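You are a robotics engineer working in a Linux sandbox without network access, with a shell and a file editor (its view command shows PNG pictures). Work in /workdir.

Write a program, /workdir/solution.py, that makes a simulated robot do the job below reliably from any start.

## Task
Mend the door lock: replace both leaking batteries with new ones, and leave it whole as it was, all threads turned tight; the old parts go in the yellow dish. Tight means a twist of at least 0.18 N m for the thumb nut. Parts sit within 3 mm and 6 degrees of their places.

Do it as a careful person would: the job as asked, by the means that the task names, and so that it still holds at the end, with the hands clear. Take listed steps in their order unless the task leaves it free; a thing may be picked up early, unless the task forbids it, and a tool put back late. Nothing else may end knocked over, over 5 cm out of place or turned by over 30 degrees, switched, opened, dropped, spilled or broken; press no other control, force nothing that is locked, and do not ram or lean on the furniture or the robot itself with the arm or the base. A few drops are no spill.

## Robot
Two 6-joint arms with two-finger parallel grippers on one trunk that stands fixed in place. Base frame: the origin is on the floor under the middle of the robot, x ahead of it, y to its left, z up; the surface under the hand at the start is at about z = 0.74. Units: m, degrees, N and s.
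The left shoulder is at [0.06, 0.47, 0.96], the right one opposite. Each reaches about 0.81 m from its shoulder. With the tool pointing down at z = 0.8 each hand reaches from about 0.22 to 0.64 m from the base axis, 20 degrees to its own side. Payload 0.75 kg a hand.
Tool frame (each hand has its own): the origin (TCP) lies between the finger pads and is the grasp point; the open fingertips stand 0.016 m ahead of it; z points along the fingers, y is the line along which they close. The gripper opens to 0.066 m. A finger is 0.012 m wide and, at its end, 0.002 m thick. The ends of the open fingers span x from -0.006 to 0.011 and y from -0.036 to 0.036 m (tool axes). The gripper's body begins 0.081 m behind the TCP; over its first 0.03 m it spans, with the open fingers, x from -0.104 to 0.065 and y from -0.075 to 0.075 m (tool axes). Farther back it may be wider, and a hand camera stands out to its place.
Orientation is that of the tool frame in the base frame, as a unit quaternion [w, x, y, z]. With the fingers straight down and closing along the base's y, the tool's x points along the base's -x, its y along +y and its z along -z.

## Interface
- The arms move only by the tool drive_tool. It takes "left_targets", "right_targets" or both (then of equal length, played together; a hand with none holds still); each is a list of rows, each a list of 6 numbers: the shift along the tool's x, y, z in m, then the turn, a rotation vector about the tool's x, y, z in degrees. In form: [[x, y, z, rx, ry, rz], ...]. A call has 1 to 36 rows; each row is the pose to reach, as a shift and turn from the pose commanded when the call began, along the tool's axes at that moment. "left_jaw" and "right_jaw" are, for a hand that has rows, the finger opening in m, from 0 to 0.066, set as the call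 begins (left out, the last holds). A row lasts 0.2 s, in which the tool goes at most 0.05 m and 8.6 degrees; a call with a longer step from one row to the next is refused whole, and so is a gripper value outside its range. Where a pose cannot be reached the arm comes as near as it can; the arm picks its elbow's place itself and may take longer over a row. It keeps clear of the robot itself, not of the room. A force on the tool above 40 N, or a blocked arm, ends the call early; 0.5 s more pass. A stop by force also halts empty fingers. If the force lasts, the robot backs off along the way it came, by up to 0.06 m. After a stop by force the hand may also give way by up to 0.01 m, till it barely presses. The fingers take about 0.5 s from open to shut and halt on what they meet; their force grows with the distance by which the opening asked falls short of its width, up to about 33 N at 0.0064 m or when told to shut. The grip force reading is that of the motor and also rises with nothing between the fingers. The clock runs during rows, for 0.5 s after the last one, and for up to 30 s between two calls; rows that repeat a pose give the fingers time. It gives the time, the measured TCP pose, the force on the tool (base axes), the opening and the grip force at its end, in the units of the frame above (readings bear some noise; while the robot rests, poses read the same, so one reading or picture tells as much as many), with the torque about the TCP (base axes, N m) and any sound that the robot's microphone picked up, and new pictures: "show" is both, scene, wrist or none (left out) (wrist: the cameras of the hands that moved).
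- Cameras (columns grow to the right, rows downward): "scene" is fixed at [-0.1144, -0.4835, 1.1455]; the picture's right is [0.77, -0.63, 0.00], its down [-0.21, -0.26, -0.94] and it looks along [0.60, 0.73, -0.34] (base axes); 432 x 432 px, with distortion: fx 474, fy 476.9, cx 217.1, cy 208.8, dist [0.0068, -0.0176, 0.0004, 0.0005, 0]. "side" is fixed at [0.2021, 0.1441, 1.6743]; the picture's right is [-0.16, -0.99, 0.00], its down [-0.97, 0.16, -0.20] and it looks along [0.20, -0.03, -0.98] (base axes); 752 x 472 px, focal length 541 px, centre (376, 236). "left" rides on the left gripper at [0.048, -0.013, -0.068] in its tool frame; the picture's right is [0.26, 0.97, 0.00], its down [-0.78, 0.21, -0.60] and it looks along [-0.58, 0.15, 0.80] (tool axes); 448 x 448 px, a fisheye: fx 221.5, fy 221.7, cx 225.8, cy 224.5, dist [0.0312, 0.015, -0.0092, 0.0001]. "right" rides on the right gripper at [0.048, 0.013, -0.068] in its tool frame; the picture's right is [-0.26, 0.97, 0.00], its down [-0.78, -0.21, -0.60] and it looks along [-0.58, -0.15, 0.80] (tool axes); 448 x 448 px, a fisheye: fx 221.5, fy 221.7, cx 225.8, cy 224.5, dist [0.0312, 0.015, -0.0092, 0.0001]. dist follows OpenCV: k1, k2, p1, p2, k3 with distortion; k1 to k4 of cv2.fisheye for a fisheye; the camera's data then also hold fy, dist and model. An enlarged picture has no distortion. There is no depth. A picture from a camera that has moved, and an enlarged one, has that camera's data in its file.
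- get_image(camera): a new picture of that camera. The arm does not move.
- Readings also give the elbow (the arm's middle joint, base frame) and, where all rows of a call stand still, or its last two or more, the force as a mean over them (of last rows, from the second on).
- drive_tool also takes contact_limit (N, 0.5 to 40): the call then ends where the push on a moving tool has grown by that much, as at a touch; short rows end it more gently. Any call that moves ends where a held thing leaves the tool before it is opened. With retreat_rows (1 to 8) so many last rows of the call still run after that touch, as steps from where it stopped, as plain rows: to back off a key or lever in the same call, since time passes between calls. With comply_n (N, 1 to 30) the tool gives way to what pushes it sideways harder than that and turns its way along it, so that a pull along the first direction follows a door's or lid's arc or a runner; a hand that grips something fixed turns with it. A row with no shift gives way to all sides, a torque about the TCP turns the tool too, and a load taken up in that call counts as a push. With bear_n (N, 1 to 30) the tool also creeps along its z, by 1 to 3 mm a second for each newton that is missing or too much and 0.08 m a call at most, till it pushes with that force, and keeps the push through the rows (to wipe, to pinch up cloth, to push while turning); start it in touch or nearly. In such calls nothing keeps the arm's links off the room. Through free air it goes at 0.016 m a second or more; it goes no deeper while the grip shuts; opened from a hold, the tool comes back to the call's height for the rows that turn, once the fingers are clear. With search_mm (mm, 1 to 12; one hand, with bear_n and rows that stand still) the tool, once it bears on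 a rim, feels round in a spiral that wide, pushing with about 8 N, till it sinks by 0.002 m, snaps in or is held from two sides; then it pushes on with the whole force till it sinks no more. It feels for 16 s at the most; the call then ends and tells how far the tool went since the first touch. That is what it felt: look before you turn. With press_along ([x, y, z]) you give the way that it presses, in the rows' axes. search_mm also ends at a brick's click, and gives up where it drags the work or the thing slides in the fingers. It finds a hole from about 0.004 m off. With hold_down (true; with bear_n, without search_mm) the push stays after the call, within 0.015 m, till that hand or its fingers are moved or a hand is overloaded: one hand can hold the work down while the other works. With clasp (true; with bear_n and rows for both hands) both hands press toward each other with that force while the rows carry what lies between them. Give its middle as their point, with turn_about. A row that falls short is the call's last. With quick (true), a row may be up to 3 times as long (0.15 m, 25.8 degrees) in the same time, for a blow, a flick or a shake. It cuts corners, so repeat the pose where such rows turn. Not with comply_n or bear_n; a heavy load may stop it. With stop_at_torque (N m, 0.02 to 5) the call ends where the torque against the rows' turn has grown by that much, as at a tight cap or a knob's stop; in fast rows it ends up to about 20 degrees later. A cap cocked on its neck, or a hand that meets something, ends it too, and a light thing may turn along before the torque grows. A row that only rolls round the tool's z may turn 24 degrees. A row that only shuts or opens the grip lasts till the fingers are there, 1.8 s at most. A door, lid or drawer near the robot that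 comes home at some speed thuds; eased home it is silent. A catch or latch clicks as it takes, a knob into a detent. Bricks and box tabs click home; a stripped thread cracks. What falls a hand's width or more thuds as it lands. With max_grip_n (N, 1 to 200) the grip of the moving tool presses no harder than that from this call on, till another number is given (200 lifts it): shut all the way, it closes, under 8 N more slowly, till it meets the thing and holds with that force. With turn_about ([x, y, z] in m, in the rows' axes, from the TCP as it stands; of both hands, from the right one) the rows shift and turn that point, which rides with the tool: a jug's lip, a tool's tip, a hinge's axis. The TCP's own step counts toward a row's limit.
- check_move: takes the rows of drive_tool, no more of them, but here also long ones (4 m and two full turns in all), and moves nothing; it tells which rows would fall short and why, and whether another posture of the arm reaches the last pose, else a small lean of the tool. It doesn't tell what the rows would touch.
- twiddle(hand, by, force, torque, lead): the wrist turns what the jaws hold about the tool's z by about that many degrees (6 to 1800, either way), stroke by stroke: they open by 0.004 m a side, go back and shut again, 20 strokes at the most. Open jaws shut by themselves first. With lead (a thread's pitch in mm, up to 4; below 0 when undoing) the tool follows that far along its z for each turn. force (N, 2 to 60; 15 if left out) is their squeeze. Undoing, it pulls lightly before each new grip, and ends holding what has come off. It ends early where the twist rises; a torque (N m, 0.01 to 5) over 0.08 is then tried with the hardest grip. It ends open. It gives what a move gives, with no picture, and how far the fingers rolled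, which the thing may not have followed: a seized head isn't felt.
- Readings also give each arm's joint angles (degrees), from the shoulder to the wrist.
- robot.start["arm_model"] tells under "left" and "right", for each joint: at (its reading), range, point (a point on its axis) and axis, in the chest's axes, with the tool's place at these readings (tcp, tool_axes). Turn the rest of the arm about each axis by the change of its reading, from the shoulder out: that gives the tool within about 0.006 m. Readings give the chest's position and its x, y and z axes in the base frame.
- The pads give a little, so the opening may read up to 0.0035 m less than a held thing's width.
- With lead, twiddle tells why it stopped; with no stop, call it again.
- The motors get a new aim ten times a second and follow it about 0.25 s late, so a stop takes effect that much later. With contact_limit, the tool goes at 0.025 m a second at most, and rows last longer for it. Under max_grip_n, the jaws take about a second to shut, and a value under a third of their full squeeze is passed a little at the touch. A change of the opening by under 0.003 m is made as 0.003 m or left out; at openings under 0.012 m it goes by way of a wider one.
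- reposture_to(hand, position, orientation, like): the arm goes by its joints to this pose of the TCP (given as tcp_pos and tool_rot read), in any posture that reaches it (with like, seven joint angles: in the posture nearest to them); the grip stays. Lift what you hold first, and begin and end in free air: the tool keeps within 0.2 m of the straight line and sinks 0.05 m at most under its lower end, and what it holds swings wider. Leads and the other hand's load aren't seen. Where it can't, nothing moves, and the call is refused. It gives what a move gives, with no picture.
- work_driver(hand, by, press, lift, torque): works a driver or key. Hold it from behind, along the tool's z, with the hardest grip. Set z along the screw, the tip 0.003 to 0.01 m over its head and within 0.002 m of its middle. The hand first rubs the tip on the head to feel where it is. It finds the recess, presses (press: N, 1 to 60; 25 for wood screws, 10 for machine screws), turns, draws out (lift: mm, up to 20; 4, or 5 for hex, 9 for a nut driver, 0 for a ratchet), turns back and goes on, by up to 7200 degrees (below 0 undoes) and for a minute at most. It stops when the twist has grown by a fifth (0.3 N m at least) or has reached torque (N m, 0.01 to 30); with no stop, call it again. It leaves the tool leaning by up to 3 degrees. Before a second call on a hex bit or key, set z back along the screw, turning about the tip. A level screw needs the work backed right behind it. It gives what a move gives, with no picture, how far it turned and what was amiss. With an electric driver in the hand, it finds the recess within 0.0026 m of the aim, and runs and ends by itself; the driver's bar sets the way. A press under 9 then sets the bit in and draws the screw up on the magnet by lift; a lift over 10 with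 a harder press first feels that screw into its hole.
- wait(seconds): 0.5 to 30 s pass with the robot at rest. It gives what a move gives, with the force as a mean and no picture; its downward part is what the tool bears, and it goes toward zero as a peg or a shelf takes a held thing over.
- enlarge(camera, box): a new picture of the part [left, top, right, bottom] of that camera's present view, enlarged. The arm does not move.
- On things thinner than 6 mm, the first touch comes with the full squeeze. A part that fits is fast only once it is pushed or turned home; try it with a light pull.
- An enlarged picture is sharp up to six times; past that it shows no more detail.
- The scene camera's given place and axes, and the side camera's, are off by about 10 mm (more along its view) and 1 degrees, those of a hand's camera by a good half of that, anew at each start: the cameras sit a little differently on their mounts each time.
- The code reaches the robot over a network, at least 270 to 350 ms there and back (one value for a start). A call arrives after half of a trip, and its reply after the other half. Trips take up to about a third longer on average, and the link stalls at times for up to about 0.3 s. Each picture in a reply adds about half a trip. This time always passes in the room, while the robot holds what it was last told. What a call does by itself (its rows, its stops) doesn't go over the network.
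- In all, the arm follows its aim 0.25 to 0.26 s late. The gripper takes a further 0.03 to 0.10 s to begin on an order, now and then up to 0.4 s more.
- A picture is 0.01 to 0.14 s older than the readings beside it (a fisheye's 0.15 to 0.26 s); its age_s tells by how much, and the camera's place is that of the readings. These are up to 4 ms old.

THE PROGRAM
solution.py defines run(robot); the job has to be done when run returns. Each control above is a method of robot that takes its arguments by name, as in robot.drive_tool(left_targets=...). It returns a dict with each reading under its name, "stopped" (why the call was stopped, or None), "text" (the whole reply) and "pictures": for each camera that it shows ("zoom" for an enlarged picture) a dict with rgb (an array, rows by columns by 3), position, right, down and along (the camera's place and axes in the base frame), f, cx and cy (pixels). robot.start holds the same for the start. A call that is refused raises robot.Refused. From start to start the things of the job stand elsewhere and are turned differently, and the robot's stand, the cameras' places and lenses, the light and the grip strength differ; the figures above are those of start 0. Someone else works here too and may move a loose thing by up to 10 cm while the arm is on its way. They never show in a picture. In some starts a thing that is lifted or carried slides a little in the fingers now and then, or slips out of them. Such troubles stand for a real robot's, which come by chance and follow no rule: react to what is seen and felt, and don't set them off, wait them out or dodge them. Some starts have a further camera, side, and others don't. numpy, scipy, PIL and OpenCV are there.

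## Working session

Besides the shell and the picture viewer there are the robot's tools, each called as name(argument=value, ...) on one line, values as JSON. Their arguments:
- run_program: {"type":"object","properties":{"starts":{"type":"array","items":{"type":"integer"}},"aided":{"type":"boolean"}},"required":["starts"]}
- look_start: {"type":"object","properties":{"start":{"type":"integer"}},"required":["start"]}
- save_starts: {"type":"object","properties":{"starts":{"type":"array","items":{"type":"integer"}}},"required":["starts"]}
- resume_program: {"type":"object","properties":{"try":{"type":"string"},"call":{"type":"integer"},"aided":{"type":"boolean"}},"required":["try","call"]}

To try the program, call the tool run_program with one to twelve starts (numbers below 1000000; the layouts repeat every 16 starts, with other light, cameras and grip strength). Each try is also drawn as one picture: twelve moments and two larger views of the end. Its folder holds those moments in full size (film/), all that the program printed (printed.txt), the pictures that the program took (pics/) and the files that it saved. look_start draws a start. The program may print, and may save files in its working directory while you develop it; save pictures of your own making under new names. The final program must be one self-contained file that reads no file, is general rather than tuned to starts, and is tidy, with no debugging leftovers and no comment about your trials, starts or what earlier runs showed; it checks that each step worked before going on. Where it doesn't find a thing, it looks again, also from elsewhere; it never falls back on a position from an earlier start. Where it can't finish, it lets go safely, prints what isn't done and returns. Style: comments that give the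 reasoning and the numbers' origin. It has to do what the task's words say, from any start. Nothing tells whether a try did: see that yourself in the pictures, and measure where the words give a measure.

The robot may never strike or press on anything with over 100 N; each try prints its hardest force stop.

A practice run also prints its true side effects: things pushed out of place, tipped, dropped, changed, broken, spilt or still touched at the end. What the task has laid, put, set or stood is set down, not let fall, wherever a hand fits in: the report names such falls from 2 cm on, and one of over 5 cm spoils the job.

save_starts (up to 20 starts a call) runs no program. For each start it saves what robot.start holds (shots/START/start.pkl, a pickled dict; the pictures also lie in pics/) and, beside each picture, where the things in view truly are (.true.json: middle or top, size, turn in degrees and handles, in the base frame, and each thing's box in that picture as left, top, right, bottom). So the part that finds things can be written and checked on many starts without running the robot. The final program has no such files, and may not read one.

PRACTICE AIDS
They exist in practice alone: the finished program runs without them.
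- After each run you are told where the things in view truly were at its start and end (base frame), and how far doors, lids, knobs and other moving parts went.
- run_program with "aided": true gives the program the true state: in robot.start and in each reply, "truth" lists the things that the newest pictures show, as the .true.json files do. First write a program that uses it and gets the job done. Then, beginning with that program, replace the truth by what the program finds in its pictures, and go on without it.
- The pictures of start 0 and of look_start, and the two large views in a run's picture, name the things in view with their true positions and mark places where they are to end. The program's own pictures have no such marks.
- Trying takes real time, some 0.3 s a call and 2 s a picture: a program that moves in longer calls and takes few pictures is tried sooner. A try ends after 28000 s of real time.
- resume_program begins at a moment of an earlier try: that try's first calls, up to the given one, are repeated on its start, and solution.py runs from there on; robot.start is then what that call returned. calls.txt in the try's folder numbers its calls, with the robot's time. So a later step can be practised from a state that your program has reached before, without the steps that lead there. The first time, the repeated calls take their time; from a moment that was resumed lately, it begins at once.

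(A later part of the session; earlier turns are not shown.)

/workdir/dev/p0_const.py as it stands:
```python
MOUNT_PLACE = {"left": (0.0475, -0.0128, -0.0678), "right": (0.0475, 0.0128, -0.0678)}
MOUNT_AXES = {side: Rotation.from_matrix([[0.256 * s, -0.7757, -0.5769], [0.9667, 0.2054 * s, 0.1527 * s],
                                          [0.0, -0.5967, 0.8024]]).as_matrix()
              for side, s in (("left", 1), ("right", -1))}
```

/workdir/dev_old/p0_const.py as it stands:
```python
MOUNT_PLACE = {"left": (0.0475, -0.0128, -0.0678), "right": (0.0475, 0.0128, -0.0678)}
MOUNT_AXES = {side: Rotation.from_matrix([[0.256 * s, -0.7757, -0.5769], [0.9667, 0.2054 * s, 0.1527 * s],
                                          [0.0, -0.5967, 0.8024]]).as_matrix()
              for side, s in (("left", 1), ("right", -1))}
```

resume_program(try="018_start0", call=188, aided=true)

```text
start 0: the program ran to its end; ended at 470 s after 25 calls; force stops 0; side effects: lock old is still touched; picture: runs/019_start0/film.png
truly, at the start (base frame, m): door lock middle [0.392, 0.184, 0.778], turned -71.0 degrees; battery cover middle [0.379, 0.121, 0.779], turned -71.0 degrees; fresh battery middle [0.541, -0.064, 0.748], turned -31.0 degrees; fresh battery middle [0.456, -0.158, 0.755], turned 121.0 degrees; thumb nut middle [0.363, 0.169, 0.803], turned -71.0 degrees; thumb nut middle [0.395, 0.074, 0.803], turned -71.0 degrees; yellow dish top [0.279, -0.101, 0.75], turned -90.0 degrees; yellow dish middle [0.279, -0.101, 0.758], turned -90.0 degrees; repair tray middle [0.34, 0.093, 0.747], turned -90.0 degrees; cell rest middle [0.414, -0.097, 0.753], turned -90.0 degrees; leaflet middle [0.7, 0.099, 0.873], turned -90.0 degrees; recycling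 tub middle [0.468, -0.31, 0.75], turned -90.0 degrees
truly, at the end (base frame, m): door lock middle [0.392, 0.183, 0.778], turned -71.0 degrees; battery strap middle [0.253, 0.224, 0.75], turned -91.0 degrees; battery cover middle [0.541, 0.194, 0.757], turned -91.0 degrees; fresh battery middle [0.541, -0.064, 0.748], turned -31.0 degrees; fresh battery middle [0.456, -0.158, 0.755], turned 121.0 degrees; thumb nut middle [0.426, 0.221, 0.753], turned 0.0 degrees; thumb nut middle [0.442, 0.171, 0.753], turned -2.0 degrees; leaking battery middle [0.372, 0.139, 0.773], turned -71.0 degrees; leaking battery middle [0.384, 0.102, 0.783], turned -72.0 degrees; yellow dish top [0.279, -0.102, 0.75], turned -90.0 degrees; repair tray middle [0.341, 0.093, 0.747], turned -90.0 degrees; cell rest middle [0.414, -0.098, 0.753], turned -90.0 degrees; yellow dish middle [0.279, -0.102, 0.758], turned -90.0 degrees; leaflet middle [0.7, 0.099, 0.873], turned -90.0 degrees; recycling tub middle [0.468, -0.31, 0.75], turned -90.0 degrees
```

```bash
cd /workdir && cat runs/019_start0/log.txt | head -80; ls dev; cat mk.sh; wc -l dev/p*.py dev/hooks.py dev/r*.py
```

```text
   grip leaking cell 1.2953868182734232 (0, 5, True) left
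   see #190 l lock       share 0.89 n 380 moved [-2.2  0.4 -1.1] [-0.1  0.2  0.1]
   see #190 l leaking cell share 0.81 n 64 moved [ 0.1 -0.   0.3] [-0.  -0.  -0.2]
   see #192 l lock       share 0.86 n 427 moved [ 0.3 -0.3  0.1] [-0.2  0.1  0. ]
   at grip #199 t 444 p [388.82 106.29 783.04] err [-0.22  0.48 -0.05] rot [-0.    0.   -0.22] w 27.0 F [-6.5  6.6 -0.1] q6 68
      shut #200 t 446 p [388.82 106.06 783.22] err [-0.22  0.25  0.13] rot [-0.08  0.07 -0.23] w 15.6 F [-6.1  4.7 -0.2] q6 68
CHECKPOINT held call 200
   pitch 0 #201 t 448 p [388.54 106.16 783.99] err [-0.28  0.09  0.78] rot [0.05 0.13 0.03] w 15.6 F [ -2.4   2.4 -10.1] q6 68
      M [-0.39 -0.23  0.04]
      truth [('door l', [0.392, 0.183, 0.778], -71.0, 0), ('leakin', [0.373, 0.139, 0.774], -71.0, 0), ('leakin', [0.385, 0.103, 0.774], -71.0, 0)]
   pitch 4 #202 t 450 p [388.96 106.35 784.68] err [0.13 0.29 1.47] rot [-0.9   3.76 -0.31] w 15.6 F [-11.   10.7   0. ] q6 64
      M [-0.34 -0.34  0.  ]
      truth [('door l', [0.392, 0.183, 0.778], -71.0, 0), ('leakin', [0.372, 0.139, 0.773], -71.0, 0), ('leakin', [0.384, 0.103, 0.775], -71.0, 4)]
   pitch 8 #203 t 452 p [389.72 106.54 784.92] err [0.9  0.48 1.71] rot [-2.18  7.76 -0.23] w 15.6 F [-11.5  11.2  -1.2] q6 61
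      M [-0.26 -0.32  0.02]
      truth [('door l', [0.392, 0.183, 0.778], -71.0, 0), ('leakin', [0.372, 0.139, 0.773], -71.0, 0), ('leakin', [0.384, 0.103, 0.775], -71.0, 8)]
  pitch 12 #204 t 454 p [390.25 106.81 785.63] err [1.43 0.75 2.42] rot [-3.77 11.25 -0.14] w 15.6 F [-13.9  11.8   0.8] q6 58
      M [-0.29 -0.44  0.  ]
      truth [('door l', [0.392, 0.183, 0.778], -71.0, 0), ('leakin', [0.372, 0.139, 0.773], -71.0, 0), ('leakin', [0.384, 0.103, 0.776], -71.0, 12)]
  pitch 16 #205 t 456 p [391.2  107.1  785.68] err [2.38 1.04 2.46] rot [-4.82 15.52 -0.22] w 15.6 F [-15.2  13.4  -0.1] q6 56
      M [-0.24 -0.41  0.08]
      truth [('door l', [0.392, 0.183, 0.778], -71.0, 0), ('leakin', [0.372, 0.139, 0.773], -71.0, 0), ('leakin', [0.385, 0.103, 0.777], -71.0, 15)]
  pitch 20 #206 t 458 p [391.54 107.39 785.6 ] err [2.72 1.32 2.38] rot [-6.13 19.14 -0.29] w 15.6 F [-16.5  12.5  -3. ] q6 54
      M [-0.22 -0.44  0.12]
      truth [('door l', [0.392, 0.183, 0.778], -71.0, 0), ('leakin', [0.372, 0.139, 0.773], -71.0, 0), ('leakin', [0.385, 0.103, 0.777], -71.0, 16)]
  pitch 25 #207 t 460 p [392.56 108.06 785.37] err [3.74 1.99 2.15] rot [-7.99 24.01 -0.19] w 15.6 F [-17.6  11.8  -2. ] q6 51
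      M [-0.22 -0.44  0.09]
      truth [('door l', [0.392, 0.183, 0.778], -71.0, 0), ('leakin', [0.372, 0.139, 0.773], -71.0, 0), ('leakin', [0.385, 0.103, 0.777], -71.0, 17)]
   #209 drive_tool: None ['heard: pop']
  pitch 12 #209 t 462 p [390.42 106.75 789.14] err [1.59 0.68 5.92] rot [-3.89 11.84  0.08] w 15.6 F [ 16.1 -14.   -7.4] q6 58
      M [ 0.23  0.27 -0.08]
      truth [('door l', [0.392, 0.183, 0.778], -71.0, 0), ('leakin', [0.372, 0.139, 0.773], -71.0, 0), ('leakin', [0.384, 0.103, 0.779], -71.0, 9)]
   pitch 0 #210 t 465 p [388.4  105.67 790.07] err [-0.42 -0.4   6.85] rot [-0.18  0.37 -0.07] w 15.6 F [ 13.  -14.6  -4. ] q6 68
      M [0.3  0.28 0.03]
      truth [('door l', [0.392, 0.183, 0.778], -71.0, 0), ('leakin', [0.372, 0.139, 0.773], -71.0, 0), ('leakin', [0.385, 0.102, 0.78], -71.0, 3)]
  pitch -8 #211 t 467 p [387.04 104.86 791.3 ] err [-1.78 -1.21  8.09] rot [ 2.64 -7.31  0.23] w 15.6 F [ 13.2 -14.4  -6.5] q6 77
      M [0.3  0.14 0.02]
      truth [('door l', [0.392, 0.183, 0.778], -71.0, 0), ('leakin', [0.372, 0.139, 0.773], -71.0, 0), ('leakin', [0.385, 0.102, 0.781], -71.0, 11)]
 pitch -16 #212 t 469 p [384.85 104.53 794.21] err [-3.97 -1.53 11.  ] rot [  5.19 -15.03   0.12] w 15.6 F [ 10.7 -14.   -5.9] q6 87
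      M [0.34 0.12 0.11]
      truth [('door l', [0.392, 0.183, 0.778], -71.0, 0), ('leakin', [0.372, 0.139, 0.773], -71.0, 0), ('leakin', [0.384, 0.102, 0.783], -71.0, 19)]
base0.py
e1.py
e2.py
e3.py
e4.py
e5.py
e6.py
e7.py
e8.py
e_ctl.py
e_id.py
hooks.py
kin.py
p0_const.py
p1_base.py
p2_arm.py
p3_cam.py
p4_fit.py
p5_shapes.py
p6_spot.py
p7_scene.py
p8_hands.py
p9_job.py
r1.py
r2.py
vis0.py
x_fit.py
x_roll.py
#!/bin/bash
cd /workdir; cat dev/p1_base.py dev/p0_const.py dev/p[2-9]*.py dev/hooks.py "$@" > solution.py; python3 -m py_compile solution.py
    4 dev/p0_const.py
  104 dev/p1_base.py
  160 dev/p2_arm.py
   39 dev/p3_cam.py
  220 dev/p4_fit.py
  105 dev/p5_shapes.py
   61 dev/p6_spot.py
  142 dev/p7_scene.py
  220 dev/p8_hands.py
  176 dev/p9_job.py
   71 dev/hooks.py
    8 dev/r1.py
   18 dev/r2.py
 1328 total
```

```bash
cd /workdir && cat dev/p1_base.py dev/p0_const.py dev/p2_arm.py
```

```text
from collections import namedtuple
from itertools import product
from operator import itemgetter

import cv2
import numpy as np
from scipy.linalg import block_diag
from scipy.spatial.transform import Rotation
from scipy.ndimage import gaussian_filter1d, maximum_filter1d

inv = np.linalg.inv
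norm = np.linalg.norm
first = itemgetter(0)
MM = 0.001
X, Y, Z = np.eye(3)


def rot(degrees):
    return Rotation.from_rotvec(np.radians(degrees)).as_matrix()


def rotvec(R):
    return np.degrees(Rotation.from_matrix(R[:3, :3]).as_rotvec())


def pose(R=None, p=(0, 0, 0)):
    T = np.eye(4)
    if R is not None:
        T[:3, :3] = R[:3, :3]
    T[:3, 3] = p
    return T


def shift(x=0.0, y=0.0, z=0.0):
    return pose(None, (x, y, z))


def spin(degrees):
    return pose(rot([0, 0, degrees]))


def apply(T, points):
    return np.asarray(points, float) @ T[:3, :3].T + T[:3, 3]


def unit(v):
    v = np.asarray(v, float)
    return v / np.maximum(norm(v, axis=-1, keepdims=True), 1e-12)


def heading(v):
    return np.degrees(np.arctan2(v[1], v[0]))


def wrap(degrees, period=360):
    return (degrees + period / 2) % period - period / 2


def angle(a, b):
    return np.degrees(np.arccos(np.clip(unit(a) @ unit(b), -1, 1)))


def turn_onto(a, b):
    return rot(angle(a, b) * unit(np.cross(a, b)))


def block(half, centre=(0, 0, 0), step=np.inf):
    sides = [np.linspace(-h, h, int(2 * h / step) + 2) if h else [0.0] for h in half]
    return np.stack(np.meshgrid(*sides), -1).reshape(-1, 3) + centre


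DOWN = pose(np.diag([-1.0, 1.0, -1.0]))
JOINTS = [0, 1, 3, 4, 5, 6]


class Chain:
    def __init__(self, start, side):
        model, chest = start["arm_model"][side], np.array(start["chest position"])
        self.at = np.array(model["at"])[JOINTS]
        self.limits = np.array(model["range"])[JOINTS]
        self.points = np.array(model["point"])[JOINTS] + chest
        self.axes = unit(np.array(model["axis"])[JOINTS])
        axes = Rotation.from_matrix(np.array(model["tool_axes"]).T).as_matrix()
        self.tool = pose(axes, np.array(model["tcp"]) + chest)

    def forward(self, q):
        turns = rot(self.axes * (q - self.at)[:, None])
        T, axes, points = np.eye(4), np.zeros((6, 3)), np.zeros((6, 3))
        for i in range(6):
            axes[i], points[i] = T[:3, :3] @ self.axes[i], apply(T, self.points[i])
            T = T @ pose(turns[i], self.points[i] - turns[i] @ self.points[i])
        T = T @ self.tool
        return T, np.vstack([np.radians(np.cross(axes, T[:3, 3] - points)).T, axes.T])

    def solve(self, T, q):
        q = np.array(q, float)
        for _ in range(40):
            now, J = self.forward(q)
            miss = np.r_[T[:3, 3] - now[:3, 3], rotvec(T[:3, :3] @ now[:3, :3].T)]
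            if norm(miss[:3]) < 1e-6 and norm(miss[3:]) < 1e-3:
                return q
            step = np.linalg.lstsq(J, miss, rcond=None)[0]
            q += step * min(1.0, 20 / np.abs(step).max())
        return None
MOUNT_PLACE = {"left": (0.0475, -0.0128, -0.0678), "right": (0.0475, 0.0128, -0.0678)}
MOUNT_AXES = {side: Rotation.from_matrix([[0.256 * s, -0.7757, -0.5769], [0.9667, 0.2054 * s, 0.1527 * s],
                                          [0.0, -0.5967, 0.8024]]).as_matrix()
              for side, s in (("left", 1), ("right", -1))}


class Trouble(Exception):
    pass


class Arm:
    HALF_PLAY = np.array([0.18, 1.1, 0.45, 0.14, 0.2, 0.18])

    def __init__(self, robot, side):
        self.robot, self.side = robot, side
        self.chain = Chain(robot.start, side)
        self.offsets = np.zeros(6)
        self.mount = pose(MOUNT_AXES[side], MOUNT_PLACE[side])
        self.take(robot.start)
        self.aim = self.q.copy()
        self.band = np.c_[np.zeros(6), self.HALF_PLAY]
        self.doubt = np.array([np.diag([h ** 2, (0.2 * h) ** 2]) for h in self.HALF_PLAY])

    def take(self, reply):
        w, x, y, z = reply[self.side + "_tool_rot"]
        T = pose(Rotation.from_quat([x, y, z, w]).as_matrix(), reply[self.side + "_tcp_pos"])
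        q = np.array(reply[self.side + "_joint angles"])[JOINTS]
        now, J = self.chain.forward(q)
        miss = np.r_[T[:3, 3] - now[:3, 3], rotvec(T[:3, :3] @ now[:3, :3].T)]
        weight = 1 / np.array([5e-5] * 3 + [0.04] * 3)
        self.q = q + np.linalg.lstsq(np.vstack([J * weight[:, None], np.eye(6) / 0.03]),
                                     np.r_[miss * weight, np.zeros(6)], rcond=None)[0]
        self.read = self.chain.forward(self.q)[0]
        self.width = reply[self.side + "_gripper_width"]
        self.force = np.array(reply[self.side + "_contact_force"])
        self.twist = self.read[:3, 2] @ reply[self.side + "_moment"]
        self.reply = reply

    def tool_at(self, q):
        return self.chain.forward(q + self.offsets)[0]

    @property
    def tool(self):
        return self.tool_at(self.q)

    @property
    def shoulder(self):
        return self.chain.points[1]

    @property
    def camera(self):
        return self.tool @ self.mount

    def joints_for(self, T, margin=1.5):
        reach = T[:3, 3] - self.shoulder
        seed = np.array([-heading(reach), 25, 85, 0, 65, 0])
        seed[5] = -wrap(heading((inv(self.chain.forward(seed)[0]) @ T)[:2, 0]))
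        q = self.chain.solve(T, seed)
        if q is None:
            return None
        q -= self.offsets
        q[5] = wrap(q[5])
        low, high = self.chain.limits.T
        return q if (q > low + margin).all() and (q < high - margin).all() else None

    def reaches(self, T):
        q = self.joints_for(T, 4)
        return q is not None and abs(q[5]) < 166

    def outward(self, point):
        return unit((point - self.shoulder) * [1, 1, 0])

    def lean(self, point, degrees):
        return shift(*point) @ pose(rot(degrees * np.cross(self.outward(point), Z))) @ shift(*-point)

    def resync(self):
        self.aim = self.q + self.band[:, 0]
        self.doubt[:, 0, 0] += self.HALF_PLAY ** 2

    def send(self, aims, jaw=None, **options):
        back = inv(self.chain.forward(self.aim)[0])
        steps = [back @ self.chain.forward(a)[0] for a in aims]
        options[self.side + "_targets"] = [np.r_[D[:3, 3], rotvec(D)].tolist() for D in steps]
        if jaw is not None:
            options[self.side + "_jaw"] = float(jaw)
        self.take(self.robot.drive_tool(**options))
        self.aim = aims[-1]
        if self.reply["stopped"]:
            self.resync()
        return not self.reply["stopped"]

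    def row_ends(self, a, b):
        D = inv(self.chain.forward(a)[0]) @ self.chain.forward(b)[0]
        n = int(max(norm(D[:3, 3]) / 0.04, norm(rotvec(D)) / 7.6)) + 1
        return np.arange(1, n + 1) / n

    def follow(self, path, jaw=None, free=True, **options):
        centre, half = self.band.T
        path = [a + (b - a) * t for a, b in zip([self.q] + path[:-1], path) for t in self.row_ends(a, b)]
        start, way, aims = self.q, np.zeros(6), []
        for before, after in zip([start] + path[:-1], path):
            way = np.where(np.abs(after - before) > 0.02, np.sign(after - before), way)
            if not aims:
                aims.append(before + centre + way * half)
            aims.append(after + centre + way * half)
        edge = aims[-1]
        aims += [edge] + [path[-1] + centre] * free
        for i in range(0, len(aims), 36):
            if not self.send(aims[i:i + 36], jaw, **options):
                return False
        if free:
            for j in np.flatnonzero(way):
                P, h = self.doubt[j], np.array([1.0, way[j]])
                P += np.diag([0.03, 0.01]) ** 2 * (1 + norm((self.q - start)[:3]) ** 2) * self.HALF_PLAY[j] ** 2 + np.diag([0.04 ** 2, 0])
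                gain = P @ h / (h @ P @ h + 0.1 ** 2)
                self.band[j] += gain * (path[-1][j] - self.q[j])
                P -= np.outer(gain, h @ P)
            self.band[:, 1] = np.clip(self.band[:, 1], 0.4 * self.HALF_PLAY, 1.7 * self.HALF_PLAY)
        return True

    def line(self, T, step=0.03):
        goal = self.joints_for(T)
        if goal is None:
            raise Trouble("a pose is out of the %s arm's reach" % self.side)
        here, turn = self.tool[:3, 3], np.abs(goal - self.q)
        n = int(np.ceil(max(1, norm(T[:3, 3] - here) / step, (turn[0] + turn[3] + turn[5] + turn[4]) / 7)))
        path = []
        for t in np.arange(1, n + 1) / n:
            q = self.q + self.offsets + t * (goal - self.q)
            straight = self.chain.solve(pose(self.chain.forward(q)[0], here + t * (T[:3, 3] - here)), q)
            path.append((q if straight is None else straight) - self.offsets)
        return path

    def move(self, T, step=0.03, **options):
        return self.follow(self.line(T, step), **options)

    def settle(self, T, within=0.5 * MM, tries=5):
        for _ in range(tries):
            miss = T[:3, 3] - self.tool[:3, 3]
            turn = norm(rotvec(inv(self.tool) @ T))
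            if norm(miss[:2]) < within and abs(miss[2]) < 2 * within and turn < 0.8:
                return True
            if norm(miss[:2]) < 2.5 * MM and abs(miss[2]) < 2 * within and turn < 0.8:
                J = self.chain.forward(self.q)[1]
                wrist = np.zeros(6)
                wrist[3:5] = np.linalg.solve(J[:2, 3:5], miss[:2])
                self.follow([self.q + wrist])
            else:
                self.move(T)
        return False

    def jaws(self, opening, **options):
        self.send([self.aim] * 4, opening, **options)

    def roll(self, to, jaw=None, rate=22, **options):
        n = max(1, int(np.ceil(abs(to - self.aim[5]) / rate)))
        options[self.side + "_targets"] = [[0, 0, 0, 0, 0, (self.aim[5] - to) * (i + 1) / n] for i in range(n)]
        if jaw is not None:
            options[self.side + "_jaw"] = float(jaw)
        self.take(self.robot.drive_tool(**options))
        self.aim = np.r_[self.aim[:5], to]
        if self.reply["stopped"]:
            self.resync()
        return not self.reply["stopped"]
```

```bash
cd /workdir && cat dev/p3_cam.py dev/p4_fit.py dev/p5_shapes.py
```

```text
class View:
    def __init__(self, picture):
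        self.rgb = picture["rgb"]
        self.image = self.rgb.astype(np.float32)
        self.soft = cv2.GaussianBlur(self.image, (0, 0), 1.5)
        self.grain = max(0.15, 1.5 * np.median(np.abs(cv2.Sobel(cv2.blur(self.image @ LIGHT, (3, 3)), -1, 1, 0) / 8)))
        self.focal = np.array([picture["f"], picture.get("fy", picture["f"])])
        self.centre = np.array([picture["cx"], picture["cy"]])
        self.fisheye = picture["dist"] if picture.get("model") == "fisheye" else None

    def project(self, P):
        if self.fisheye is None:
            return P[..., :2] / np.maximum(P[..., 2:], 1e-4) * self.focal + self.centre
        r = np.maximum(np.hypot(P[..., 0], P[..., 1]), 1e-9)
        t = np.arctan2(r, P[..., 2])
        bent = t * np.polyval([*self.fisheye[::-1], 1], t * t)
        return P[..., :2] * (bent / r)[..., None] * self.focal + self.centre

    def ray(self, pixels):
        m = (np.asarray(pixels, float) - self.centre) / self.focal
        if self.fisheye is None:
            return unit(np.concatenate([m, np.ones_like(m[..., :1])], -1))
        t = bent = np.maximum(norm(m, axis=-1), 1e-9)
        for _ in range(8):
            t = bent / np.polyval([*self.fisheye[::-1], 1], t * t)
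        return np.concatenate([m * (np.sin(t) / bent)[..., None], np.cos(t)[..., None]], -1)

    def shows(self, P, margin=4):
        pixels = self.project(P)
        inside = (pixels > margin) & (pixels < np.array(self.rgb.shape[1::-1]) - 1 - margin)
        return inside.all(-1) & (P[..., 2] > 0.01) & (unit(P)[..., 2] > 0.48)

    def sample(self, pixels, image=None):
        flat = pixels.reshape(len(pixels), -1, 2).astype(np.float32)
        colours = cv2.remap(self.image if image is None else image, flat, None, cv2.INTER_LINEAR,
                            borderMode=cv2.BORDER_REPLICATE)
        return colours.reshape(*pixels.shape[:-1], -1)


ANY = np.zeros(3)
LIGHT = np.array([0.58, 0.58, 0.58])
WARM = np.array([0.7, 0.3, -1.0])
RED = np.array([1.0, -0.65, -0.35])
BLUE = np.array([-0.8, -0.2, 1.0])
ORANGE = np.array([1.0, -0.2, -0.8])


def edge_rows(points, tangents, inward, tone, weight):
    ones = np.ones((len(points), 1))
    return np.c_[points, unit(tangents) * ones, unit(inward) * ones, tone * ones, weight * ones, 0 * ones]


def carry(T, rows):
    return np.c_[apply(T, rows[:, :3]), rows[:, 3:6] @ T[:3, :3].T, rows[:, 6:9] @ T[:3, :3].T, rows[:, 9:]]


def line_rows(a, b, inward, tone, weight, step=2 * MM):
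    a, b = np.array(a, float), np.array(b, float)
    n = int(np.clip(round(norm(b - a) / step), 2, 60))
    t = (np.arange(n)[:, None] + 0.75) / (n + 0.5)
    return edge_rows(a + t * (b - a), b - a, inward, tone, weight)


def ring_rows(centre, radius, tone, weight, n=None):
    n = n or max(14, int(radius / (0.3 * MM)))
    t = np.arange(n) * 2 * np.pi / n
    out = np.c_[np.cos(t), np.sin(t), 0 * t]
    return edge_rows(centre + radius * out, np.cross(Z, out), -out, tone, weight)


class Solid(namedtuple("Solid", "place planes half round tone weight", defaults=(None, False, None, 1.0))):
    def heights(self, points):
        return apply(inv(self.place), points) @ self.planes[:, :3].T - self.planes[:, 3]

    def hides(self, points, eye, grow):
        a, b = self.heights(points) - grow, self.heights(eye) - grow
        t = a / np.where(a == b, 1e-12, a - b)
        return np.where(a >= b, t, 0).max(1).clip(min=0) < np.where(a < b, t, 1).min(1).clip(max=1)

    def outline(self, eye):
        eye, half, rows = apply(inv(self.place), eye), self.half, []
        faces = lambda point, normal: ((eye - point) * normal).sum(-1) > 0
        if self.round:
            for end in (-Z, Z):
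                rim = ring_rows(half[2] * end, half[0], self.tone, self.weight)
                rim = rim[faces(rim[:, :3], -rim[:, 6:9]) != faces(rim[:, :3], end)]
                rim[:, 6:9] = unit(rim[:, 6:9] - end)
                rows.append(rim)
            if norm(eye[:2]) > half[0]:
                for side in (-1, 1):
                    out = rot([0, 0, heading(eye) + side * np.degrees(np.arccos(half[0] / norm(eye[:2])))]) @ X
                    rows.append(line_rows(half * (out - Z), half * (out + Z), -out, self.tone, self.weight))
        else:
            for along, u, v in ((X, Y, Z), (Y, Z, X), (Z, X, Y)):
                for a, b in ((u, v), (u, -v), (-u, v), (-u, -v)):
                    if faces(half * a, a) != faces(half * b, b):
                        rows.append(line_rows(half * (a + b - along), half * (a + b + along), -a - b,
                                              self.tone, self.weight))
        return carry(self.place, np.vstack(rows))


class Shape:
    def __init__(self):
        self.rows, self.solids, self.outlined = [np.zeros((0, 14))], [], []

    def line(self, a, b, inward, tone=ANY, weight=1.0, step=2 * MM):
        self.rows.append(line_rows(a, b, inward, tone, weight, step))
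        return self

    def ring(self, centre, radius, tone=ANY, weight=1.0, slack=0.0):
        self.rows.append(ring_rows(np.array(centre), radius, tone, weight))
        self.rows[-1][:, 13] = slack
        return self

    def frame(self, centre, half_x, half_y, tone=ANY, weight=1.0, corner=0.0, step=2 * MM):
        for along, across, a, b in ((X, Y, half_x, half_y), (Y, X, half_y, half_x)):
            for s in (-1, 1):
                middle = centre + s * b * across
                self.line(middle - (a - corner) * along, middle + (a - corner) * along, -s * across, tone, weight, step)
        return self

    def solid(self, solid):
        self.solids.append(solid)
        self.outlined += [solid] * (solid.tone is not None)
        return self

    def box(self, centre, half, tone=None, weight=1.0):
        planes = np.c_[np.r_[np.eye(3), -np.eye(3)], np.tile(half, 2)]
        return self.solid(Solid(shift(*centre), planes, np.array(half), False, tone, weight))

    def basin(self, half, wall, tone):
        self.outlined += Shape().box((0, 0, 0), half, tone).solids
        for side in (X, -X, Y, -Y):
            self.box(side * (np.array(half) - wall / 2), np.where(side, wall / 2, half))
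        return self

    def post(self, x, y, foot, top, radius, tone=None, weight=1.0):
        t, half = np.arange(24) * np.pi / 12, np.array([radius, radius, (top - foot) / 2])
        planes = np.r_[np.c_[np.cos(t), np.sin(t), 0 * t, np.full(24, 0.995 * radius)], [[*Z, half[2]], [*-Z, half[2]]]]
        return self.solid(Solid(shift(x, y, (foot + top) / 2), planes, half, True, tone, weight))

    def wedge(self, *faces):
        planes = np.array([[*unit(normal), unit(normal) @ point] for point, normal in faces])
        return self.solid(Solid(np.eye(4), planes))

    def clearance(self, points):
        return np.min([solid.heights(points).max(1) for solid in self.solids], axis=0)

    def add(self, other, place=np.eye(4), edges=True):
        self.rows += [carry(place, rows) for rows in other.rows if edges]
        self.solids += [solid._replace(place=place @ solid.place) for solid in other.solids]
        self.outlined += [solid._replace(place=place @ solid.place) for solid in other.outlined if edges]
        return self

    def hides(self, points, eye, grow):
        hidden = np.zeros(len(points), bool)
        for solid in self.solids:
            hidden |= solid.hides(points, eye, grow)
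        return hidden

    def edges(self, eye):
        rows = np.vstack(self.rows + [solid.outline(eye) for solid in self.outlined])
        return rows[~self.hides(rows[:, :3], eye, -0.2 * MM)]


def nudge(T, x):
    return T @ pose(rot(x[3:]), x[:3])


def gap(A, B):
    D = inv(A) @ B
    return np.r_[D[:3, 3], rotvec(D)]


class Sketch:
    def __init__(self, view, shape, T, blind):
        e = shape.edges(inv(T)[:3, 3])
        P = apply(T, e[:, :3])
        e = e[view.shows(P) & ~blind.hides(P, np.zeros(3), 0.7 * MM)]
        self.pixels, self.weights = view.project(apply(T, e[:, :3])), e[:, 12]
        towards = lambda d: (view.project(apply(T, e[:, :3] + 1e-5 * d)) - self.pixels) / 1e-5
        normals = unit(towards(e[:, 3:6]))[:, ::-1] * [1, -1]
        self.normals = normals * np.where((towards(e[:, 6:9]) * normals).sum(1) < 0, -1, 1)[:, None]
        self.tones = e[:, 9:12]
        G = np.stack([towards(axis) for axis in np.eye(3)], 2)
        self.slack = e[:, 13] * norm(towards(e[:, 6:9]), axis=1)
        self.motion = np.concatenate([G, np.radians(np.cross(e[:, None, :3], G))], 2)


def toned(slopes, tones):
    return np.where(tones.any(-1), (slopes * tones).sum(-1), np.abs(slopes @ LIGHT))


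def edge_candidates(view, sketch, reach):
    s = np.arange(-reach - 2, reach + 2.01, 0.5)
    across, along = sketch.normals[:, None, None], sketch.normals[:, None, None, ::-1] * [1, -1]
    grid = sketch.pixels[:, None, None] + s[:, None, None] * across + np.arange(-2, 3)[:, None] * along
    strips = view.sample(grid).mean(2)
    g = toned(2 * gaussian_filter1d(strips, 1.5, axis=1, order=1, mode="nearest"), sketch.tones[:, None])
    left, mid, right = g[:, :-2], g[:, 1:-1], g[:, 2:]
    peaks = np.where((mid >= left) & (mid > right) & (mid > 0), mid, 0)
    best = np.argsort(-peaks, axis=1)[:, :6]
    pick = lambda a: np.take_along_axis(a, best, 1)
    offset = s[1:-1][best] + 0.25 * pick(left - right) / np.minimum(pick(left - 2 * mid + right), -1e-6)
    strength = pick(peaks)
    clear = strength ** 2 / (strength ** 2 + (3 * view.grain) ** 2)
    return np.clip(offset, -reach - 2, reach + 2), clear ** 2 * (strength / np.maximum(strength[:, :1], 1e-6)) ** 0.35


Fit = namedtuple("Fit", "place information share count")


def fit(view, shape, blind, guess, covariance, start, reaches=(8, 4, 2)):
    prior, T = block_diag(inv(covariance), 1 / 0.5 ** 2), start
    for reach in reaches:
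        sketch = Sketch(view, shape, T, blind)
        if len(sketch.pixels) < 24:
            return Fit(guess, np.zeros((6, 6)), 0.0, 0)
        offsets, merit = edge_candidates(view, sketch, reach + int(sketch.slack.max()))
        J = np.c_[np.einsum("nij,ni->nj", sketch.motion, sketch.normals), sketch.tones.any(1)]
        x, away = np.zeros(7), np.r_[gap(guess, T), 0]
        for sigma in np.geomspace(reach / 2, max(0.5, reach / 5), 6):
            miss, variance = offsets - (J @ x)[:, None], sigma ** 2 + sketch.slack ** 2
            belief = merit * np.exp(-0.5 * miss ** 2 / variance[:, None])
            belief *= (sketch.weights / (belief.sum(1) + 0.15) / (variance + 1))[:, None]
            H = J.T @ (J * belief.sum(1)[:, None])
            x += np.linalg.solve(H + prior, J.T @ (belief * miss).sum(1) - prior @ (away + x))
        T = nudge(T, x[:6])
    found = (merit * (np.abs(offsets - (J @ x)[:, None]) < 1.2 + sketch.slack[:, None])).max(1)
    information = H[:6, :6] - np.outer(H[:6, 6], H[6, :6]) / (H[6, 6] + prior[6, 6])
    return Fit(T, information, float(np.average(found, weights=sketch.weights)), len(found))


def search(view, shape, blind, guess, covariance, tries=4):
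    sketch = Sketch(view, shape, guess, blind)
    if len(sketch.pixels) < 24:
        return Fit(guess, np.zeros((6, 6)), 0.0, 0)
    some = slice(None, None, len(sketch.pixels) // 160 + 1)
    random, root = np.random.default_rng(0), np.linalg.cholesky(covariance)
    x = 1.2 * random.normal(size=(2500, 6)) @ root.T
    for narrower in (0.3, 0.12, 0):
        moves = np.einsum("nij,kj->kni", sketch.motion[some], x)
        slopes = (view.sample(sketch.pixels[some] + moves + 3 * sketch.normals[some], view.soft)
                  - view.sample(sketch.pixels[some] + moves - 3 * sketch.normals[some], view.soft))
        g = np.maximum(toned(slopes, sketch.tones[some]), 0)
        order = np.argsort(-(g / (g + 15)) @ sketch.weights[some])
        x, moves = x[order], moves[order]
        if narrower:
            x = np.vstack([x[:40], np.repeat(x[:40], 20, 0) + narrower * random.normal(size=(800, 6)) @ root.T])
    starts = [guess]
    while len(x) and len(starts) < tries:
        starts.append(nudge(guess, x[0]))
        other = np.sqrt(((moves - moves[0]) ** 2).sum(2).mean(1)) > 5
        x, moves = x[other], moves[other]
    fits = [fit(view, shape, blind, guess, covariance, T, (6, 4, 2)) for T in starts]
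    strain = lambda f: gap(guess, f.place) @ np.linalg.solve(covariance, gap(guess, f.place))
    return max(fits, key=lambda f: f.share - 0.004 * strain(f))


TIP = 0.016
PAD = 3.2 * MM
STUD_X, BAY_X = 0.05, 0.019
PILLAR_TOP, STUD_TOP, COVER_TOP, CELL_SEAT = 0.021, 0.043, 0.034, 0.011
CELL_RADIUS, NUT_RADIUS = 8.22 * MM, 12.6 * MM
PLATE_HEIGHT = 0.016
TABLE_Z, TRAY_Z = 0.74, 0.746


def fingers(width):
    shape = Shape()
    for s in (-1, 1):
        front, back = np.array([8.13 * MM, s * width / 2, TIP]), np.array([-1.75 * MM, s * width / 2, TIP])
        outer = front + [0.23 * MM, s * 1.28 * MM, 0]
        shape.line(front, back, s * Y, -LIGHT, step=0.6 * MM)
        shape.line(back, back + 0.016 * np.array([-0.139, 0, -1]), X + s * Y, -LIGHT, step=1 * MM)
        shape.line(outer, outer + 0.022 * np.array([0.211, s * 0.406, -1]), -X - s * Y, -LIGHT, step=1 * MM)
        shape.wedge((front, Z), (front, -s * Y), (back, [-1, 0, 0.139]), (outer, [1, 0, 0.211]),
                    (outer, [0, s, 0.406]), (-0.08 * Z, -Z))
    return shape


def finger_points(width):
    return np.array([(x, s * y, TIP - d) for d in np.array([0, 6, 12, 20, 30, 45, 60]) * MM for s in (-1, 1)
                     for x in (-1.75 * MM - 0.139 * d, PAD, 8.4 * MM + 0.211 * d)
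                     for y in (width / 2, width / 2 + 1.3 * MM + 0.406 * d)])


BODY = np.vstack([block((0.0845, 0.075, 0), (-0.0195, 0, -0.081), 0.018), block((0.017, 0.03, 0), (0.048, 0, -0.06), 0.018)])
STAND = Shape().box((0, 0, 0.415), (0.17, 0.8, 0.415))


def lock_shape():
    shape = Shape().frame(-0.057 * X, 0.135, 0.034, LIGHT, 0.7, 0.012, 3 * MM)
    shape.box((-0.057, 0, -PLATE_HEIGHT / 2), (0.135, 0.034, PLATE_HEIGHT / 2))
    shape.post(-0.15, 0, 0, 0.048, 0.014).box((-0.15, 0.048, 0.042), (0.011, 0.056, 0.006))
    for s in (-1, 1):
        plus = np.array([s * 32.5, 20.5, 0]) * MM
        for along in (X, -X, Y, -Y):
            for across in (np.cross(along, Z), np.cross(Z, along)):
                shape.line(plus + (1.6 * along + across) * MM, plus + (4.5 * along + across) * MM, -across, RED)
        shape.post(s * STUD_X, 0, 0, PILLAR_TOP, 5.9 * MM, -LIGHT)
        shape.post(s * STUD_X, 0, PILLAR_TOP, STUD_TOP - 1.5 * MM, 2.5 * MM, ANY)
        shape.ring((s * STUD_X, 0, STUD_TOP), 1.45 * MM, LIGHT)
        shape.box((s * BAY_X, 0, 1.2 * MM), (6.4 * MM, 0.017, 1.2 * MM), -LIGHT)
        for end in (-1, 1):
            shape.box((s * BAY_X, end * 0.0192, 0.009), (0.006, 0.002, 0.009))
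            for side in (-1, 1):
                shape.box((s * BAY_X + side * 10.4 * MM, end * 0.012, 6.5 * MM), (1.3 * MM, 2.8 * MM, 6.5 * MM), -LIGHT)
    return shape


def cell_shape(body):
    upright = Shape().post(0, 0, -16.2 * MM, 7.4 * MM, CELL_RADIUS, body, 2)
    upright.post(0, 0, 7.4 * MM, 14.6 * MM, CELL_RADIUS, RED, 2)
    return Shape().add(upright, pose(rot([0, 90, 0])))


def nut_shape():
    shape = Shape().post(0, 0, -7 * MM, 6.3 * MM, NUT_RADIUS)
    return shape.ring(6.4 * MM * Z, NUT_RADIUS, WARM, 1.5, 0.35 * MM).ring(6.6 * MM * Z, 3 * MM, -WARM, 1, 0.25 * MM)


def cover_shape():
    shape = Shape().frame(0.017 * Z, 0.066, 0.029, corner=1.5 * MM).box((0, 0, 0), (0.066, 0.029, 0.017))
    return shape.ring((STUD_X, 0, 0.017), 3.5 * MM, -LIGHT, 2).ring((-STUD_X, 0, 0.017), 3.5 * MM, -LIGHT, 2)


def strap_shape():
    shape = Shape().box((0, 0, 0), (0.058, 0.008, 4.5 * MM), ORANGE)
    return shape.ring((STUD_X, 0, 4.5 * MM), 3.6 * MM, -LIGHT, 0.5).ring((-STUD_X, 0, 4.5 * MM), 3.6 * MM, -LIGHT, 0.5)


def rest_shape():
    shape = Shape().box(-4.5 * MM * Z, (0.04, 0.024, 3 * MM), LIGHT)
    return shape.box(3 * MM * Z, (0.033, 0.015, 4.5 * MM))


def leaflet_shape():
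    return Shape().wedge((0 * Z, [0, -1, 0.73]), (0.215 * X, X), (-0.215 * X, -X), (0.2 * Y, Y), (0 * Z, -Z))


Patch = namedtuple("Patch", "colour x y half_x half_y")
Kind = namedtuple("Kind", "name shape half yaws face patches bite", defaults=(None,) * 5)

LOCK = Kind("lock", lock_shape(), (0.07, 0.034, PLATE_HEIGHT), (0, 180), 0.048,
            [Patch("yellow", x, 0, 0.011, 0.011) for x in (-STUD_X, STUD_X)])
NUT = Kind("thumb nut", nut_shape(), (NUT_RADIUS, NUT_RADIUS, 0.007), (0, 1), 0.003, [Patch("yellow", 0, 0, 0.012, 0.012)], 5 * MM)
COVER = Kind("cover", cover_shape(), (0.066, 0.029, 0.017), (0, 180), 0.005, [Patch("dark", 0, 0, 0.068, 0.031)], 2 * MM)
STRAP = Kind("strap", strap_shape(), (0.058, 0.008, 4.5 * MM), (0, 180), 0.002, [Patch("orange", 0, 0, 0.058, 0.008)], 3.3 * MM)
FRESH = Kind("fresh cell", cell_shape(BLUE), (0.017, CELL_RADIUS, CELL_RADIUS), (0, 360), 0,
             [Patch("blue", -0.004, 0, 0.012, 0.008), Patch("red", 0.011, 0, 0.003, 0.007)], 6 * MM)
LEAKING = Kind("leaking cell", cell_shape(ANY), FRESH.half, (0, 360), 0,
               [Patch("brown", -0.004, 0, 0.012, 0.008), Patch("red", 0.011, 0, 0.003, 0.007)], 6 * MM)
DISH = Kind("yellow dish", Shape().basin((0.06, 0.045, 0.0125), 3 * MM, WARM), (0.06, 0.045, 0.0125), (0, 180), 0.005,
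            [Patch("yellow", 0, 0, 0.06, 0.045)])
TRAY = Kind("tray", Shape().basin((0.29, 0.15, 0.007), 5 * MM, -LIGHT), (0.29, 0.15, 0.007), (0, 180), 0.007,
            [Patch("not green", 0, 0, 0.29, 0.15)])
REST = Kind("cell rest", rest_shape(), (0.04, 0.024, 7.5 * MM), (0, 180), -0.002, [Patch("white", 0, 0, 0.04, 0.024)])
TUB = Kind("tub", Shape().basin((0.06, 0.04, 0.01), 3 * MM, -LIGHT), (0.06, 0.04, 0.01), (0, 180), 0.005,
           [Patch("deep green", 0, 0, 0.06, 0.04)])
LEAFLET = Kind("leaflet", leaflet_shape(), (0.21, 0, 0), (-120, -60), 0, [Patch("white", 0, 0.01, 0.21, 0.01)])
CELLS = FRESH, LEAKING
```

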